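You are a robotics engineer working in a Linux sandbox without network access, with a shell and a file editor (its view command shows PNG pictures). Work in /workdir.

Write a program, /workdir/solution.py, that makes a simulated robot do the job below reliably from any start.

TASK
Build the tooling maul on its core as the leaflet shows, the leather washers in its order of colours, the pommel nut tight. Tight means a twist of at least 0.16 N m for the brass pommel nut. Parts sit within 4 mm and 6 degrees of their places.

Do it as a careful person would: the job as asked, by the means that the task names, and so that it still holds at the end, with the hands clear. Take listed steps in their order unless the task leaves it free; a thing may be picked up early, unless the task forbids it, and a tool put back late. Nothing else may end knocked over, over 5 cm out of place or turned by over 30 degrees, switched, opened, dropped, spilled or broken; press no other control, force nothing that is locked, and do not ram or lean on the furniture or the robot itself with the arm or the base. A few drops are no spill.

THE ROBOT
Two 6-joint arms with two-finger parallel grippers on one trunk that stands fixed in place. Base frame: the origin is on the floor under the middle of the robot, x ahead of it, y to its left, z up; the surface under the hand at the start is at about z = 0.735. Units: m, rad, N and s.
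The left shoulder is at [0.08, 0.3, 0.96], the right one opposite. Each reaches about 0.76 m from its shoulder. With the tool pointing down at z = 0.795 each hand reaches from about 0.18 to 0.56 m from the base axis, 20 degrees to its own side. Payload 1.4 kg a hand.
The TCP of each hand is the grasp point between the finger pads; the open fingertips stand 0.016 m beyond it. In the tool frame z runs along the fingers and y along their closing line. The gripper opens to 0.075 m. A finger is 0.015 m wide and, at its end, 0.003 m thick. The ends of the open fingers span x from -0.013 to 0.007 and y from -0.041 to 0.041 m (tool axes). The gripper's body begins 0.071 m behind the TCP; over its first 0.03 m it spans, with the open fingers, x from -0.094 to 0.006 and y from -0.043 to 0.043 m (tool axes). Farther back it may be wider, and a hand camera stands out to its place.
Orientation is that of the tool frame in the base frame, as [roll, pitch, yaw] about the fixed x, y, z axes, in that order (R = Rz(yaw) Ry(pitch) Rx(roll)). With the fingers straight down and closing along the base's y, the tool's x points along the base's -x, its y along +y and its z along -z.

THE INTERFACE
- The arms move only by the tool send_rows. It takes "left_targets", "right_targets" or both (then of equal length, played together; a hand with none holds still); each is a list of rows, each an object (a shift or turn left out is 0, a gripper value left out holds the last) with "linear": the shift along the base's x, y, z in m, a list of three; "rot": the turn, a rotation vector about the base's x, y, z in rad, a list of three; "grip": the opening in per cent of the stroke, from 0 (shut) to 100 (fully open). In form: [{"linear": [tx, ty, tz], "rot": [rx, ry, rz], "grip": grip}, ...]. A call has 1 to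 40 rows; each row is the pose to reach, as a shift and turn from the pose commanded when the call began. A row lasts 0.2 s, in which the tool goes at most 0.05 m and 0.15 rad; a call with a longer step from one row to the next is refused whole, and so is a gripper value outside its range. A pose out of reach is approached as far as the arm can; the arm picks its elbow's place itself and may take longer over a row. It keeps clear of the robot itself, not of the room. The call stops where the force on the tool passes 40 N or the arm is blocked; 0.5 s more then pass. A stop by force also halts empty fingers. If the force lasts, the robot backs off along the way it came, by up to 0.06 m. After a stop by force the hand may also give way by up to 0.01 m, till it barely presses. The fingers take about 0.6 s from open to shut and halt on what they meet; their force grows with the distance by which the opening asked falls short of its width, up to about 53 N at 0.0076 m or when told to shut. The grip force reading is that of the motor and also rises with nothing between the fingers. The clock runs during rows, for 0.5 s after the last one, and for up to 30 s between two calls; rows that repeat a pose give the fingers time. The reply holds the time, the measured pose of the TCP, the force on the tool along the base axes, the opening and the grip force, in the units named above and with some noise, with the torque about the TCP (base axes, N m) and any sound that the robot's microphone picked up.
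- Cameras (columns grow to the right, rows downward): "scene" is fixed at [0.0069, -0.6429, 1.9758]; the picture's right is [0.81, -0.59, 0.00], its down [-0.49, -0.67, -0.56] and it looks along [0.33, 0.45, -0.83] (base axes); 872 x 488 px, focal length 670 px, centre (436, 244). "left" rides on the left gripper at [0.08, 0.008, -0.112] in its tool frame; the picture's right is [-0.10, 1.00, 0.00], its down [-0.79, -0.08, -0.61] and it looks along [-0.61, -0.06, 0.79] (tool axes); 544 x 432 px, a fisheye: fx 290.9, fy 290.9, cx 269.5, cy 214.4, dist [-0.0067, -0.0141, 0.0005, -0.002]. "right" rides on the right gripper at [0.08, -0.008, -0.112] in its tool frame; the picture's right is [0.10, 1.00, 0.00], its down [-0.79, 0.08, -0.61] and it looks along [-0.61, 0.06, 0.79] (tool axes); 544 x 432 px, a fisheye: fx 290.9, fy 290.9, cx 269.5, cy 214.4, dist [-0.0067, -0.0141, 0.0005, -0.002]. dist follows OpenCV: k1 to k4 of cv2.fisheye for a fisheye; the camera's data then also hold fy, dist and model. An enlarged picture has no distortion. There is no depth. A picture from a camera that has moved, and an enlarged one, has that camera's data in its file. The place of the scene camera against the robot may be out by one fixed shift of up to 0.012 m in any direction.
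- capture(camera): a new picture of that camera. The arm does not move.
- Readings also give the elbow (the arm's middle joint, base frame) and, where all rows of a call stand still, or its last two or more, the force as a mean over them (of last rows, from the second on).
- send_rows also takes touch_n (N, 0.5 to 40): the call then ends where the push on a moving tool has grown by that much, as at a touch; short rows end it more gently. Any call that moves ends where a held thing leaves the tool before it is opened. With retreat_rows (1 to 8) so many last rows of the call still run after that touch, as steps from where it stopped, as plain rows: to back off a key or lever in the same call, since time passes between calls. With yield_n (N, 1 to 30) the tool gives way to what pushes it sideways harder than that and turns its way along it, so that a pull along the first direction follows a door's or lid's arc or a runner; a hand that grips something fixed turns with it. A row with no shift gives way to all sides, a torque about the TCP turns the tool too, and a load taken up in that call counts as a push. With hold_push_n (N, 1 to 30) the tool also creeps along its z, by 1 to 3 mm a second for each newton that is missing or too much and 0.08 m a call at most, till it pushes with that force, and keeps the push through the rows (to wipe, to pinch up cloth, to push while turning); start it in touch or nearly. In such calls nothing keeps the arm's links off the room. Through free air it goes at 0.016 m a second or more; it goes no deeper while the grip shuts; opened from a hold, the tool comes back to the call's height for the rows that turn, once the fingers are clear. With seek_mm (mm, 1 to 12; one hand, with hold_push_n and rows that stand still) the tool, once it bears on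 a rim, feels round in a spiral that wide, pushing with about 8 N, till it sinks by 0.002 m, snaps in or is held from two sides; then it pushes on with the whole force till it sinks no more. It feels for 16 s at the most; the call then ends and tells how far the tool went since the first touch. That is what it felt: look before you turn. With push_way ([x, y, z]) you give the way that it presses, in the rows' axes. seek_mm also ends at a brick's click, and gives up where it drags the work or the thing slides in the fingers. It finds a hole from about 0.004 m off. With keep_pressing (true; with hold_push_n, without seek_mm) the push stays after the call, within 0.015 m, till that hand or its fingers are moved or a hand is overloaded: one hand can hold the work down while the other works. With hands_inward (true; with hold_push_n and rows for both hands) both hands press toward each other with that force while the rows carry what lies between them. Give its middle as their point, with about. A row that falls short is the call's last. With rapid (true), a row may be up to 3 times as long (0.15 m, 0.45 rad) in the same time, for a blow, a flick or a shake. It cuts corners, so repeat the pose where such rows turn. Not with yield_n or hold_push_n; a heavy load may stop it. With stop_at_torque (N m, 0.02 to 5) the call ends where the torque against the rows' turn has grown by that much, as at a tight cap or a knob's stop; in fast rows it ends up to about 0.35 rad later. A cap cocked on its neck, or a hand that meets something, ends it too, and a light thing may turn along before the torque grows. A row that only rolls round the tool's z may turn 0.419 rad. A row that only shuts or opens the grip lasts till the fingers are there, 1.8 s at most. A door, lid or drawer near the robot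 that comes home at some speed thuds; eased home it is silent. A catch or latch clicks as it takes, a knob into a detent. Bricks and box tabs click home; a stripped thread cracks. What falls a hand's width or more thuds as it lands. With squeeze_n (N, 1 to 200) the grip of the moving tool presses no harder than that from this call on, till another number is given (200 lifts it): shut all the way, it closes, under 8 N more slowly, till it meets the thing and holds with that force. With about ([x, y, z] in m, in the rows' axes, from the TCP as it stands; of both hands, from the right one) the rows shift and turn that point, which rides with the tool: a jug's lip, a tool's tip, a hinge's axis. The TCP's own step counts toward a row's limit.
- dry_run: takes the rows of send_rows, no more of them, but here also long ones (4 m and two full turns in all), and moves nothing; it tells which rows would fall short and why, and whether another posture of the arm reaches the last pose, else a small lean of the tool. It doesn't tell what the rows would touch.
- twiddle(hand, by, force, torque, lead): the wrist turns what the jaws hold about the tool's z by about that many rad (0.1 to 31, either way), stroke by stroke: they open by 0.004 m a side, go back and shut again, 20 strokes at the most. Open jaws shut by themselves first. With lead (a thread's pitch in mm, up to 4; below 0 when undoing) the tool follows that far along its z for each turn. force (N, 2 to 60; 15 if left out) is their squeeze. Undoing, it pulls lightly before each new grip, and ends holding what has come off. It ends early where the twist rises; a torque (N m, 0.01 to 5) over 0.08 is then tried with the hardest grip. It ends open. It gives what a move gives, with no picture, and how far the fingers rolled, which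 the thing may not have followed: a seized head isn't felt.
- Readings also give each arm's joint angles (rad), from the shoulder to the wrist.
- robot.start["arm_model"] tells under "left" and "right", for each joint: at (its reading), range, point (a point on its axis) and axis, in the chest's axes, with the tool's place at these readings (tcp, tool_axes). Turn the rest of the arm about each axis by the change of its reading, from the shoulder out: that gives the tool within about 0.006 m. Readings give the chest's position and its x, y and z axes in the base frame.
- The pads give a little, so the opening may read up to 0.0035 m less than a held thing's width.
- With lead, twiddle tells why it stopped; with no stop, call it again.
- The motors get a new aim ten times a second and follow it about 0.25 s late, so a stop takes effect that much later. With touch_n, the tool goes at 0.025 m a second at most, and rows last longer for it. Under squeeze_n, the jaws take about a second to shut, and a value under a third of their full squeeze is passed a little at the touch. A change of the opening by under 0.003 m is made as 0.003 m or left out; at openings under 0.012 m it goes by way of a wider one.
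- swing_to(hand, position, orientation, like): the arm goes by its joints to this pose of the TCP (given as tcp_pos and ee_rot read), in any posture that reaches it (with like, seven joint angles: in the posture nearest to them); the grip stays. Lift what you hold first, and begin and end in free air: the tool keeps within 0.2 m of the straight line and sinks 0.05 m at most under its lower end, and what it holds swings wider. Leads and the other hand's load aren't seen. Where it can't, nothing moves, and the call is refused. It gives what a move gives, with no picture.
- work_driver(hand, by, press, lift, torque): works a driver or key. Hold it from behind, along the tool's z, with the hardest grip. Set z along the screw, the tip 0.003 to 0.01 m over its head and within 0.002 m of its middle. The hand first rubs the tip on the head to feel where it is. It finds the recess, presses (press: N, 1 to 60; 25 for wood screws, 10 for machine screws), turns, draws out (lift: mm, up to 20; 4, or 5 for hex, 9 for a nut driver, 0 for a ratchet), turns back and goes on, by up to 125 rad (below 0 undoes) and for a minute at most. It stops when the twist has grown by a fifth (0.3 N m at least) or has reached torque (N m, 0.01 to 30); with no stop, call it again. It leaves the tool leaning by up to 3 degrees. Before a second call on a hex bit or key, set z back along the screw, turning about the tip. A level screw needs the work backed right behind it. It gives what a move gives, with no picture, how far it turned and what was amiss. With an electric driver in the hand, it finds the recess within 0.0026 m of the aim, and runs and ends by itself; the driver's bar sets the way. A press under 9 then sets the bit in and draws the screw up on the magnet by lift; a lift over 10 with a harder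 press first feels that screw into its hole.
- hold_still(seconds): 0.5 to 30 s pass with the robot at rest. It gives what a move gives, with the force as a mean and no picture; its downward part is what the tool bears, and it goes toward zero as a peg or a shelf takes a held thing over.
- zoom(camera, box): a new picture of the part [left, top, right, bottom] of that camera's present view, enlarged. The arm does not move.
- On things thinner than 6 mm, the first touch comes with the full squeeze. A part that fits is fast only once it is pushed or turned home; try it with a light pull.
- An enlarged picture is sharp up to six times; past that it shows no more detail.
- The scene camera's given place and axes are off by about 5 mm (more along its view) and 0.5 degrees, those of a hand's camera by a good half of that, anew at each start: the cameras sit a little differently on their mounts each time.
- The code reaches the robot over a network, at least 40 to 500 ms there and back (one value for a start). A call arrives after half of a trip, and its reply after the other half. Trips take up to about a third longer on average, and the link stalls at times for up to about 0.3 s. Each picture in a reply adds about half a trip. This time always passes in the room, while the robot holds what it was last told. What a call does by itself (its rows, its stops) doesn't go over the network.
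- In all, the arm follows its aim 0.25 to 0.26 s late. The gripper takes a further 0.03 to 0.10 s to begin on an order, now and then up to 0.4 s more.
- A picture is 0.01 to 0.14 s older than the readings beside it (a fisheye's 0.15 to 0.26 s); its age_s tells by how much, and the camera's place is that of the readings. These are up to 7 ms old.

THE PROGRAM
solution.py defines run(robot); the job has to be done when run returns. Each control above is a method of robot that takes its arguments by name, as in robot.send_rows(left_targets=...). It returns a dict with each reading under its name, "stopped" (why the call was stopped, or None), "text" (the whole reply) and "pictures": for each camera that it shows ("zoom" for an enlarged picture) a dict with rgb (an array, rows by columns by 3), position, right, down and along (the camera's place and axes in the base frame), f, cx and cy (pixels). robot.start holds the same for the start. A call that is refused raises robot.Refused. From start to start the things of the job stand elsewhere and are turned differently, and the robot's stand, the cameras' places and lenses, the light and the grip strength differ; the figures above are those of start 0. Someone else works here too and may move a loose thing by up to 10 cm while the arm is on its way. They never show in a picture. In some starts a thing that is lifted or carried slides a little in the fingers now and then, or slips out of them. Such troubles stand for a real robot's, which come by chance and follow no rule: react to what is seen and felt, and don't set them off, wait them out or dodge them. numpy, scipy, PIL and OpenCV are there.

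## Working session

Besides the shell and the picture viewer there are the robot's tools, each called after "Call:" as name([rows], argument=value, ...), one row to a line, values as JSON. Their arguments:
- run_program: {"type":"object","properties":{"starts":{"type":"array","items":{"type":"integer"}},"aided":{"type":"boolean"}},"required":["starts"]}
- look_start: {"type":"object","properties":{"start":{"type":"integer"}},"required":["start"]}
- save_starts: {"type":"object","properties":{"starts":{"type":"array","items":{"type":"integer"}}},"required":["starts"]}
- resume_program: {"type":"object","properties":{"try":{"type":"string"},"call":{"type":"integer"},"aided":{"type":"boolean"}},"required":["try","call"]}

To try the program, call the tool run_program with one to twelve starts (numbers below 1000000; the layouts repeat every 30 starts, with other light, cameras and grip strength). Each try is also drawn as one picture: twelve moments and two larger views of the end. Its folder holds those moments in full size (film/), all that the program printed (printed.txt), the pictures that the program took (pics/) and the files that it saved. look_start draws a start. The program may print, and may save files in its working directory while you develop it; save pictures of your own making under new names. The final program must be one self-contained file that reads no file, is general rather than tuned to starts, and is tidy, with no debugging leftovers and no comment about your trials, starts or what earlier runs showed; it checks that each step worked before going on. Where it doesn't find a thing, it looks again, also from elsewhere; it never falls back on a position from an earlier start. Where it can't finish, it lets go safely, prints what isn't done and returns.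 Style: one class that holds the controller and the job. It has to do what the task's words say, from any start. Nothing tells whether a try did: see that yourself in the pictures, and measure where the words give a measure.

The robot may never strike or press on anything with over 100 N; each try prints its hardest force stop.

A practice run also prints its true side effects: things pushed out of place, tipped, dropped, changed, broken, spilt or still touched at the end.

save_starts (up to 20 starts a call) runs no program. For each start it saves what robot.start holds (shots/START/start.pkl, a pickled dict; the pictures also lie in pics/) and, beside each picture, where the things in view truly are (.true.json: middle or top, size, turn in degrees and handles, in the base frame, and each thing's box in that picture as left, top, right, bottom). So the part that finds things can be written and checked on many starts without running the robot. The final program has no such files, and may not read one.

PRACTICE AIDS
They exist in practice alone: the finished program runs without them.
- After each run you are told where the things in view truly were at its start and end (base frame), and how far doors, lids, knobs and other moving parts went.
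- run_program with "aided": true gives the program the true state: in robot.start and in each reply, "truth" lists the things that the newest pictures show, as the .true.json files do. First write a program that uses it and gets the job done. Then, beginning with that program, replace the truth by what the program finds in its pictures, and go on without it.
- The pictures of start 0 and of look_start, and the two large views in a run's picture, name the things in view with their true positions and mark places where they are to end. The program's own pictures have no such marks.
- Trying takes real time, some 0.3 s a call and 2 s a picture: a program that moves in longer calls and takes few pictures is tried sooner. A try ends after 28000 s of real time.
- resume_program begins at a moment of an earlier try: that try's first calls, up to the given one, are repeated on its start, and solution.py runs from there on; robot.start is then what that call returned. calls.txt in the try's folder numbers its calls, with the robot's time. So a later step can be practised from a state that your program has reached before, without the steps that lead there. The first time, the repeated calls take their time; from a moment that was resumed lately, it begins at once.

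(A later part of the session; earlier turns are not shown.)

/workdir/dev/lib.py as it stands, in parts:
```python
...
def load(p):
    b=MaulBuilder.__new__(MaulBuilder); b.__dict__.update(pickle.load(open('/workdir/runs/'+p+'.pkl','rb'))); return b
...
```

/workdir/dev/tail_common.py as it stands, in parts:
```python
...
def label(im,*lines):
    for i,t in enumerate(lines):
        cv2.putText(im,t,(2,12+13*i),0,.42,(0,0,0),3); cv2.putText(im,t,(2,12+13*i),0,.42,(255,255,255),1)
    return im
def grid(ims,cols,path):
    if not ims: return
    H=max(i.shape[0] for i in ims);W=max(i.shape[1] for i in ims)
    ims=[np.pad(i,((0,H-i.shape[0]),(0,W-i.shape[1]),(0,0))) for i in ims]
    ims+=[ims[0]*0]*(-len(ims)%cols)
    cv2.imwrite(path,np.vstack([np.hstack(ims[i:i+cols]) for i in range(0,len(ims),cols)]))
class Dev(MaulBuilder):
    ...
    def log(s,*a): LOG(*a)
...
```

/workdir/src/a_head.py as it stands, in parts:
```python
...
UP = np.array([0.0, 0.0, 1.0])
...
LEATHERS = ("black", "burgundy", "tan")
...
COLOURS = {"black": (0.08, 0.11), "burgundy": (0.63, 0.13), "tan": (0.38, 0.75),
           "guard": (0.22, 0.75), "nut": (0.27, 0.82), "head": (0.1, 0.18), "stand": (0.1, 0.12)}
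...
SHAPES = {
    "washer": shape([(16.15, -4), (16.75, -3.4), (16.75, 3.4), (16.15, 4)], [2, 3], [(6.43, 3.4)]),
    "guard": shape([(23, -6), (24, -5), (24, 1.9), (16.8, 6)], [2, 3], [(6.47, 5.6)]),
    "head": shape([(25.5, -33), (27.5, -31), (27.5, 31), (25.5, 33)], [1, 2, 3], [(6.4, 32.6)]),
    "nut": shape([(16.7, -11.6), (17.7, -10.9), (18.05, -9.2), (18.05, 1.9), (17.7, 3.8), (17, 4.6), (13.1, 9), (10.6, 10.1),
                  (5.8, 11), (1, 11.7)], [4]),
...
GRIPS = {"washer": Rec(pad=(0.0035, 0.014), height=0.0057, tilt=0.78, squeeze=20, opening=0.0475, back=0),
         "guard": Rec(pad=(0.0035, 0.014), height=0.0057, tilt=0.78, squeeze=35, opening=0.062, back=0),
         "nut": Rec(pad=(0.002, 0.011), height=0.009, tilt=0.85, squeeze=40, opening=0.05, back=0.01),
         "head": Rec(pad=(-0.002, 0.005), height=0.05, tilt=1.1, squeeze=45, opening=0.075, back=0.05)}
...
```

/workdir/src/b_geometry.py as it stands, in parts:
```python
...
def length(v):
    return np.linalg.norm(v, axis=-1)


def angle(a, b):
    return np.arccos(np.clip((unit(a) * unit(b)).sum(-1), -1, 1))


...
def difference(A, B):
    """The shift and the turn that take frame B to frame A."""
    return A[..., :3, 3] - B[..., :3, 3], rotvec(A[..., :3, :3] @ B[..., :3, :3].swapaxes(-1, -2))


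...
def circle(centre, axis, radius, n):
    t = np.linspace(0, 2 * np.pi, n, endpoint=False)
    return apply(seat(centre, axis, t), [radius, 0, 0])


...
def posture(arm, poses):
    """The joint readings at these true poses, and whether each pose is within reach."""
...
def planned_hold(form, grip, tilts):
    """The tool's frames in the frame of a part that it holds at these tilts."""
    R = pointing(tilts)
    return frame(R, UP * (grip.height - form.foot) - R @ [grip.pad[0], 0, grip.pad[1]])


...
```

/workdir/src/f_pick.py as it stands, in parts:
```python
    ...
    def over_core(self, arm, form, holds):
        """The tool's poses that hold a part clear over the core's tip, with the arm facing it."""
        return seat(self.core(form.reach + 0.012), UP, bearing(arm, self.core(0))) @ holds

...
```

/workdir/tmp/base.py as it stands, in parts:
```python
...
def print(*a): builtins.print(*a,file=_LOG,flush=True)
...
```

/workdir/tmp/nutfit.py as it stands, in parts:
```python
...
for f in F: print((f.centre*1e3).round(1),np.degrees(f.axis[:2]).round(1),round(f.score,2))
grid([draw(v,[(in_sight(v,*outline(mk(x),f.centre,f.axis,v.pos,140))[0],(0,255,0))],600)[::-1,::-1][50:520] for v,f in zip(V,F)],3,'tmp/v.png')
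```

```bash
cd /workdir && cat > tmp/a.py <<'E'
exec(open('/workdir/dev/lib.py').read())
b=load('033_start32/state7')
R=pickle.load(open('runs/033_start32/recs.pkl','rb'))
for r in R:
    if 444<=r['call']<=454 or (r['arm']=='right' and r['load'] and r['read'][2,3]>1.0 and r['read'][1,3]>0 and r['call']<446): print(r['call'],r['arm'],r['q'],r['cmd'][:3,3],r['read'][:3,3],r['F'],np.degrees(angle(r['read'][:3,2],-UP)).round(1))
print(b.arms[1].limits, np.degrees(b.arms[1].offsets[:6]), b.stand.centre)
E
python3 tmp/a.py; cat runs/033_start32/printed.txt | tail -20 | cut -c1-400; sed -n 444,450p runs/033_start32/calls.txt
```

```text
444 right [ 0.426  0.178  2.717 -0.702  1.611  0.079] [ 0.3848 -0.1571  0.8219] [ 0.3841 -0.1566  0.8213] [-0.2 -0.2  1.9] 54.4
446 right [0.721 0.887 0.517 0.737 1.611 0.072] [0.534  0.1133 1.0497] [0.539  0.1165 1.0605] [-7.1 -5.6  0. ] 57.5
448 right [0.724 0.974 0.433 0.859 1.613 0.072] [0.5314 0.1127 1.0195] [0.5314 0.1127 1.0195] [-0.4 -0.6 -5.6] 50.1
449 left [-0.176 -0.199  2.222  0.684  1.6   -0.042] [0.3321 0.3562 0.9327] [0.3304 0.355  0.9295] [2.2 0.9 0.8] 24.9
450 right [0.724 0.82  0.827 0.468 1.616 0.072] [0.5456 0.1238 1.0191] [0.5456 0.1238 1.0191] [-5.9 -4.9 -1.1] 58.9
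451 right [0.724 0.824 0.815 0.478 1.614 0.072] [0.5456 0.1238 1.0191] [0.5458 0.1238 1.0195] [-6.2 -5.7 -2.3] 58.7
452 right [0.726 0.487 1.3   0.358 1.618 0.073] [0.4923 0.0798 1.0399] [0.4915 0.078  1.0318] [4.1 3.2 0.7] 57.1
454 right [0.724 0.553 1.26  0.545 1.607 0.075] [0.4727 0.063  0.9847] [0.4734 0.0618 0.9826] [-2.6 -1.8  1. ] 45.0
[[-2.5831  3.0194]
 [-1.5359  2.0595]
 [ 0.0349  3.0543]
 [-1.5359  1.5359]
 [ 0.0349  3.1067]
 [-2.0595  2.0595]] [ 0.0188 -0.2707  1.1337  4.1784 -1.1121 -2.6919] [0.5502 0.1067 0.7543]
444 511.2 s send_rows
445 511.4 s zoom
446 516.6 s send_rows
447 516.7 s zoom
448 519.1 s send_rows
449 520.5 s send_rows
450 523.2 s send_rows
```

View /workdir/runs/033_start32/film.png

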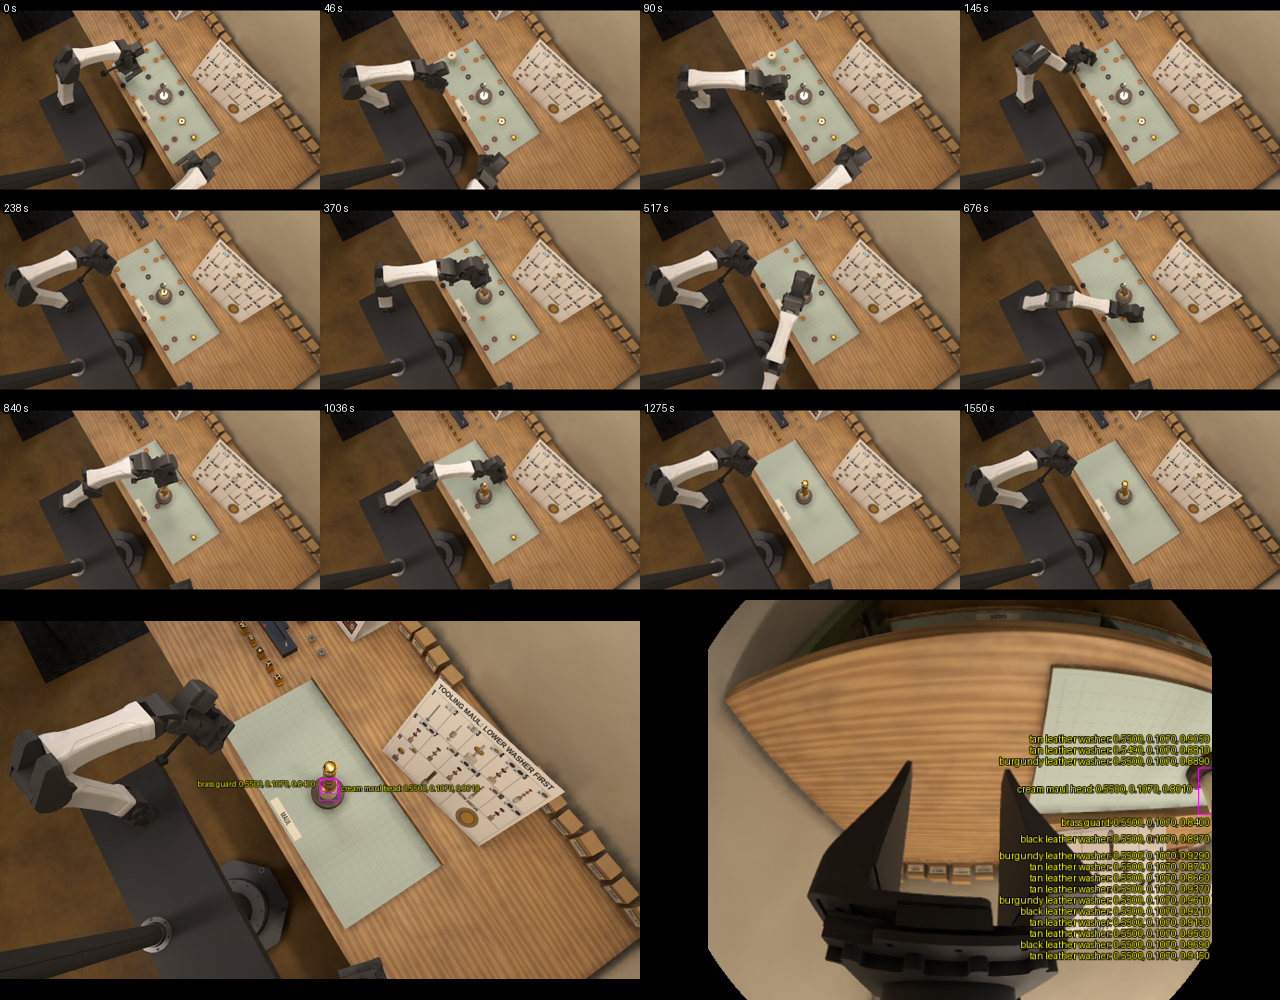

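```bash
cd /workdir && cat > tmp/a.py <<'E'
exec(open('/workdir/dev/lib.py').read())
rows=[]
for f in sorted(glob.glob('runs/03[23]_start*/recs.pkl')):
    for r in pickle.load(open(f,'rb')):
        if not r['stopped']: rows.append([r['q'][2],length(difference(r['read'],r['cmd'])[0])*1e3,length(r['F']),r['read'][2,3]>0.98, r['load']=='nut'])
rows=np.array(rows,float)
for hi in (0,1):
  for a,c in ((0,.5),(.5,.7),(.7,.8),(.8,.9),(.9,1.0),(1.0,1.1),(1.1,1.25),(1.25,1.5),(1.5,2),(2,3.1)):
    m=(rows[:,0]>=a)&(rows[:,0]<c)&(rows[:,3]==hi)&(rows[:,4]==0)
    if m.any(): print(hi,a,c,m.sum(),'err',np.percentile(rows[m,1],[50,90,100]).round(1),'F',np.percentile(rows[m,2],[50,90,100]).round(1))
b=load('033_start32/state0')
for arm in b.arms:
  for st in ((0.5,0),(0.55,0.007),(0.55,0.107),(0.5,0.107),(0.5,0.057),(0.55,0.057),(0.5,-0.043),(0.55,-0.043)):
    b.stand.centre[:2]=st; out=[]
    for t in (35,40,45,50,55,60):
        q,ok=posture(arm,b.over_core(arm,SHAPES['washer'],planned_hold(SHAPES['washer'],GRIPS['washer'],np.radians([t]))))
        out.append(round(q[0,2],2) if ok[0] else None)
    print(arm.name,st,out)
import collections
c=collections.Counter()
for s in range(30):
    j=json.load(open(f'shots/{s}/pics/000_scene.true.json')); 
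    if s==0: print([k for k in j], j['things'][0])
E
python3 tmp/a.py
```

```text
0 0 0.5 1 err [7.3 7.3 7.3] F [9.1 9.1 9.1]
0 0.5 0.7 12 err [3.  6.9 8.1] F [ 9.  11.5 11.5]
0 0.7 0.8 5 err [1.7 2.4 2.5] F [4.1 7.7 9.7]
0 0.8 0.9 1 err [3.8 3.8 3.8] F [2.4 2.4 2.4]
0 0.9 1.0 15 err [2.8 4.3 4.8] F [ 4.8  9.2 10.7]
0 1.0 1.1 14 err [3.1 4.6 7.9] F [4.2 6.1 7.2]
0 1.1 1.25 77 err [2.2 4.4 6. ] F [3.2 6.2 8.7]
0 1.25 1.5 222 err [ 1.6  3.9 12.8] F [2.7 5.8 9.7]
0 1.5 2 601 err [ 1.7  4.  14.8] F [ 2.5  4.8 12.6]
0 2 3.1 1239 err [1.5 3.  8.8] F [ 2.4  3.7 13.2]
1 0 0.5 4 err [2.6 4.3 4.8] F [3.1 6.  6.9]
1 0.5 0.7 38 err [ 3.6  7.4 12.3] F [ 7.8  9.9 13.2]
1 0.7 0.8 68 err [2.7 6.8 8. ] F [ 6.7  9.1 11.4]
1 0.8 0.9 93 err [2.3 4.6 8.5] F [ 6.8  8.7 11.4]
1 0.9 1.0 448 err [1.9 3.8 8.8] F [ 6.   8.6 10.8]
1 1.0 1.1 293 err [2.1 4.3 9.6] F [ 5.5  7.8 10.1]
1 1.1 1.25 134 err [1.8 3.6 7. ] F [5.1 7.  8.2]
1 1.25 1.5 540 err [ 2.   7.  11.4] F [3.  5.6 8.4]
1 1.5 2 131 err [1.9 7.5 9.8] F [2.7 4.5 6.7]
1 2 3.1 1 err [2.4 2.4 2.4] F [4.1 4.1 4.1]
left (0.5, 0) [np.float64(0.79), np.float64(1.04), np.float64(1.24), np.float64(1.4), np.float64(1.55), np.float64(1.68)]
left (0.55, 0.007) [None, np.float64(0.67), np.float64(0.96), np.float64(1.17), np.float64(1.34), np.float64(1.49)]
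left (0.55, 0.107) [np.float64(0.88), np.float64(1.11), np.float64(1.29), np.float64(1.45), np.float64(1.59), np.float64(1.72)]
left (0.5, 0.107) [np.float64(1.22), np.float64(1.38), np.float64(1.53), np.float64(1.67), np.float64(1.8), np.float64(1.91)]
left (0.5, 0.057) [np.float64(1.07), np.float64(1.25), np.float64(1.42), np.float64(1.56), np.float64(1.7), np.float64(1.82)]
left (0.55, 0.057) [np.float64(0.63), np.float64(0.94), np.float64(1.15), np.float64(1.33), np.float64(1.48), np.float64(1.62)]
left (0.5, -0.043) [np.float64(0.29), np.float64(0.81), np.float64(1.05), np.float64(1.25), np.float64(1.41), np.float64(1.55)]
left (0.55, -0.043) [None, None, np.float64(0.65), np.float64(0.95), np.float64(1.16), np.float64(1.33)]
right (0.5, 0) [np.float64(0.89), np.float64(1.12), np.float64(1.3), np.float64(1.46), np.float64(1.6), np.float64(1.73)]
right (0.55, 0.007) [None, np.float64(0.7), np.float64(0.98), np.float64(1.19), np.float64(1.36), np.float64(1.51)]
right (0.55, 0.107) [None, None, None, np.float64(0.58), np.float64(0.91), np.float64(1.13)]
right (0.5, 0.107) [None, None, np.float64(0.73), np.float64(1.01), np.float64(1.21), np.float64(1.37)]
right (0.5, 0.057) [np.float64(0.26), np.float64(0.81), np.float64(1.06), np.float64(1.25), np.float64(1.42), np.float64(1.56)]
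right (0.55, 0.057) [None, None, np.float64(0.67), np.float64(0.96), np.float64(1.17), np.float64(1.34)]
right (0.5, -0.043) [np.float64(1.09), np.float64(1.27), np.float64(1.43), np.float64(1.58), np.float64(1.71), np.float64(1.84)]
right (0.55, -0.043) [np.float64(0.68), np.float64(0.97), np.float64(1.18), np.float64(1.35), np.float64(1.51), np.float64(1.64)]
['time_s', 'things'] {'name': 'cream maul head', 'centre': [0.519, 0.17, 0.777], 'size': [0.055, 0.054, 0.066], 'yaw': -71.0, 'tilt': 0, 'foot_top_z': [0.744, 0.81], 'box': [404, 166, 429, 202]}
```

```bash
cd /workdir
awk '/^BUILT 14 /{f=1} f' runs/033_start35/log.txt | cut -c1-170 | head -14; grep -E "^part" runs/033_start35/log.txt | cut -c1-70 | paste - - ; grep -B3 -A6 "no longer" runs/033_start35/log.txt | cut -c1-150 | head -30; tail -5 runs/033_start35/printed.txt | cut -c1-600
```

```text
BUILT 14 call 651 cpu 84
  send 652 l [0.3364 0.3566 0.931 ] err [2. 1. 1.] [ 0.4 -0.3  0.1] F [2.7 0.2 0.8] M [0.0, 0.0, 0.01] w 0.0472 t 907.7 
TROUBLE cannot get at the tan
  send 653 l [0.3362 0.3574 0.931 ] err [-0.1  0.8 -0. ] [0.  0.  0.1] F [ 0.5  0.3 -1.6] M [0.01, -0.03, 0.01] w 0.0569 t 909.4 
  send 654 r [ 0.3336 -0.354   0.9278] err [-0.4  1.  -0.7] [ 0.1 -0.   0.3] F [ 1.3 -1.9  0.5] M [0.03, 0.01, 0.02] w 0.0675 t 911.0 
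TROUBLE cannot get at the tan
  send 655 l [0.3371 0.358  0.9321] err [0.9 0.6 1. ] [ 0.1 -0.1  0.1] F [-2.7 -0.8 -0.8] M [0.0, 0.0, 0.02] w 0.0671 t 912.6 
  send 656 r [ 0.3331 -0.3535  0.9276] err [-0.4  0.5 -0.2] [ 0.  -0.   0.1] F [ 0.9 -2.   0.1] M [0.02, 0.0, -0.02] w 0.0749 t 914.1 
TROUBLE cannot get at the tan
  send 657 l [0.3374 0.3579 0.9326] err [ 0.3 -0.1  0.4] [ 0.  -0.1  0. ] F [-1.6  0.1 -1.5] M [0.03, -0.05, 0.03] w 0.0749 t 915.9 
  send 658 r [ 0.3331 -0.3535  0.9275] err [-0.1  0.   0. ] [ 0. -0.  0.] F [ 2.1 -0.6  1.1] M [-0.04, 0.0, 0.04] w 0.0749 t 917.3 
TROUBLE cannot get at the tan
  send 659 l [0.3375 0.3579 0.9326] err [ 0.1  0.  -0.1] [0. 0. 0.] F [-1.7 -0.7 -0.4] M [0.0, 0.0, 0.04] w 0.0749 t 919.0 
  send 660 r [ 0.333  -0.3533  0.928 ] err [-0. -0.  0.] [ 0. -0.  0.] F [ 1.6 -1.1 -0.5] M [0.01, 0.03, 0.0] w 0.0749 t 920.5 
part tan [0.4428 0.3017 0.7485] 0 0.8555	part guard [ 0.4667 -0.2082  0.7491] 0 0.8285
part black [ 0.376  -0.1672  0.7478] 0 0.7779	part burgundy [ 0.4188 -0.0975  0.748 ] 0 0.7733
part burgundy [ 0.516  -0.129   0.7477] 0 0.7716	part tan [0.3889 0.0726 0.7475] 0 0.7504
part burgundy [0.3982 0.0084 0.748 ] 0 0.7495	part black [ 0.3383 -0.0151  0.7477] 0 0.7479
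part head [0.6239 0.111  0.7761] 0 0.7278	part tan [0.4214 0.1964 0.7481] 0 0.7188
part tan [ 0.3847 -0.3869  0.7481] 0 0.7114	part black [ 0.5027 -0.28    0.7478] 0 0.7014
part burgundy [ 0.6072 -0.2515  0.7479] 0 0.6896	part tan [ 0.5725 -0.0506  0.7483] 0 0.6782
part tan [0.4992 0.2805 0.748 ] 0 0.643	part tan [0.5741 0.3264 0.7476] 0 0.6248
part tan [ 0.6446 -0.1231  0.7475] 0 0.598	part nut [ 0.3144 -0.2877  0.7533] 15 0.5939
part black [0.6463 0.2604 0.747 ] 0 0.5139	
  send 619 r [ 0.3361 -0.3571  0.9291] err [ 1.8 -1.5 -0.9] [-0.4  0.   0.1] F [2.6 0.  0.5] M [-0.05, -0.03, 0.03] w 0.0472 t 847.9 
  send 620 r [ 0.6385 -0.1255  0.8237] err [ 1.1 -0.5 -2.9] [ 0.1  0.4 -0.1] F [-5.3 -2.8  0.6] M [-0.04, 0.03, 0.01] w 0.0472 t 852.4 
fit 144 tan -- [ 0.6457 -0.1211  0.7499] 0.62 z2.1 t0.6 [0.47 1.11] True
TROUBLE the tan is no longer where it was
  send 622 l [0.337  0.3519 0.9304] err [ 0.2 -1.8 -0.1] [-0.1  0.1 -0.3] F [-2.8  0.3 -0.4] M [-0.04, 0.01, -0.03] w 0.0573 t 854.3 
  send 623 r [ 0.6402 -0.1248  0.8219] err [ 1.6  0.7 -1.7] [-0.1 -0.1 -0.2] F [-4.4 -1.8  0.6] M [0.0, -0.01, -0.02] w 0.0573 t 855.8 
  send 624 r [ 0.6407 -0.1236  0.8296] err [ 0.5  1.2 -4.2] [-0.   0.1  0.1] F [-0.2 -0.1 -2.8] M [0.03, -0.03, 0.01] w 0.0573 t 856.9 
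  send 625 r [ 0.3346 -0.355   0.9286] err [ 0.3  0.6 -1.4] [-0.2  0.   0.2] F [ 2.4 -0.2  1.1] M [-0.05, -0.01, 0.02] w 0.0573 t 861.6 
PICK tan [0.5741 0.3264 0.7476] left [40. 45.] 0.0055 1.4742
  send 626 l [0.3369 0.3519 0.9306] err [ 0.1 -1.8  0.1] [-0.2  0.  -0.1] F [-2.9 -0.8 -2.2] M [0.06, -0.05, 0.08] w 0.0472 t 863.4 
FAILED 14 <run_path>.Trouble: cannot get at the tan
```

```bash
cd /workdir && cat > tmp/a.py <<'E'
exec(open('/workdir/dev/lib.py').read())
import re
P=[]
for f in sorted(glob.glob('runs/0[23]*_start*/log.txt')):
    for l in open(f):
        m=re.match(r'fit (\d+) (\w+) (OK|--) \[(.*?)\] ([\d.]+) z(\S+) t(\S+) \[(.*?)\] (\w+)',l)
        if m and float(m[5])>.42 and m[9]=='True': P.append((m[2],*map(float,m[8].split()),float(m[5]),float(m[6]),f))
print(len(P),len({p[5] for p in P}))
im=np.full((800,1400,3),255,np.uint8)
col={'tan':(0,140,220),'black':(0,0,0),'burgundy':(0,0,180),'guard':(0,170,0),'nut':(200,0,200),'head':(200,120,0),'stand':(150,150,150)}
def u(a,b,k): return int(700*k+150+a*450),int(680-b*450)
for k in (0,1):
  for t in np.arange(-.2,1.5,.2):
    cv2.line(im,u(t,-.2,k),u(t,1.5,k),(230,)*3) if t<1.2 else 0; cv2.line(im,u(-.2,t,k),u(1.2,t,k),(230,)*3); cv2.putText(im,f'{t:.1f}',u(-.3,t,k),0,.4,(0,0,0)); cv2.putText(im,f'{t:.1f}',u(t,-.24,k),0,.4,(0,0,0)) if t<1.2 else 0
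for n,a,c,s,z,f in P:
    cv2.circle(im,u(a,c,n not in LEATHERS),2 if s>.55 else 4,col[n],-1 if s>.55 else 1)
for n,c in COLOURS.items(): cv2.circle(im,u(*c,n not in LEATHERS),int(.35*450),col[n],1)
cv2.imwrite('tmp/v.png',im)
E
python3 tmp/a.py
```

```text
1973 20
```

View /workdir/tmp/v.png

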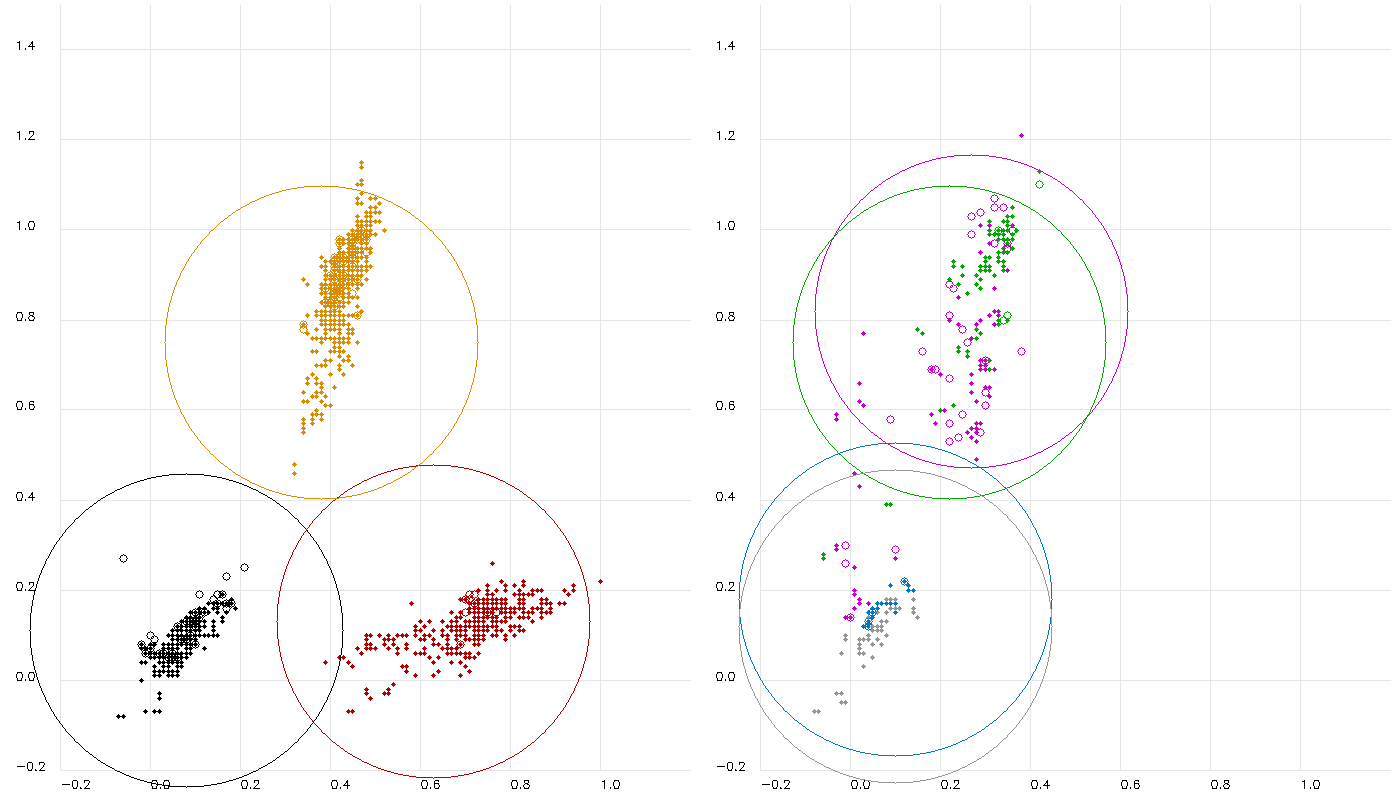

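```bash
cd /workdir && cat > tmp/a.py <<'E'
exec(open('/workdir/dev/lib.py').read())
import re
ims=[]
for f in sorted(glob.glob('runs/03*_start*/log.txt')):
    sv=True
    for l in open(f):
        if l.startswith('SAVED'): sv=False
        m=re.match(r'fit (\d+) (\w+) (OK|--) \[(.*?)\] ([\d.]+) z(\S+) t(\S+) \[(.*?)\] (\w+)',l)
        if m and m[2] in('nut','guard') and float(m[5])>.42 and m[9]=='True' and float(m[8].split()[1])<.5:
            n=int(m[1]); S,cols,per,nm=(160,12,96,'survey') if sv else (192,10,60,'ids')
            im=cv2.imread(f[:-7]+f'{nm}{n//per}.jpg'); r,c=divmod(n%per,cols)
            ims.append(label(cv2.resize(im[r*S:r*S+S,c*S:c*S+S],(160,160)),'',f[5:16],m[8]))
grid(ims,10,'tmp/v.png'); print(len(ims))
E
python3 tmp/a.py
```

```text
2
```

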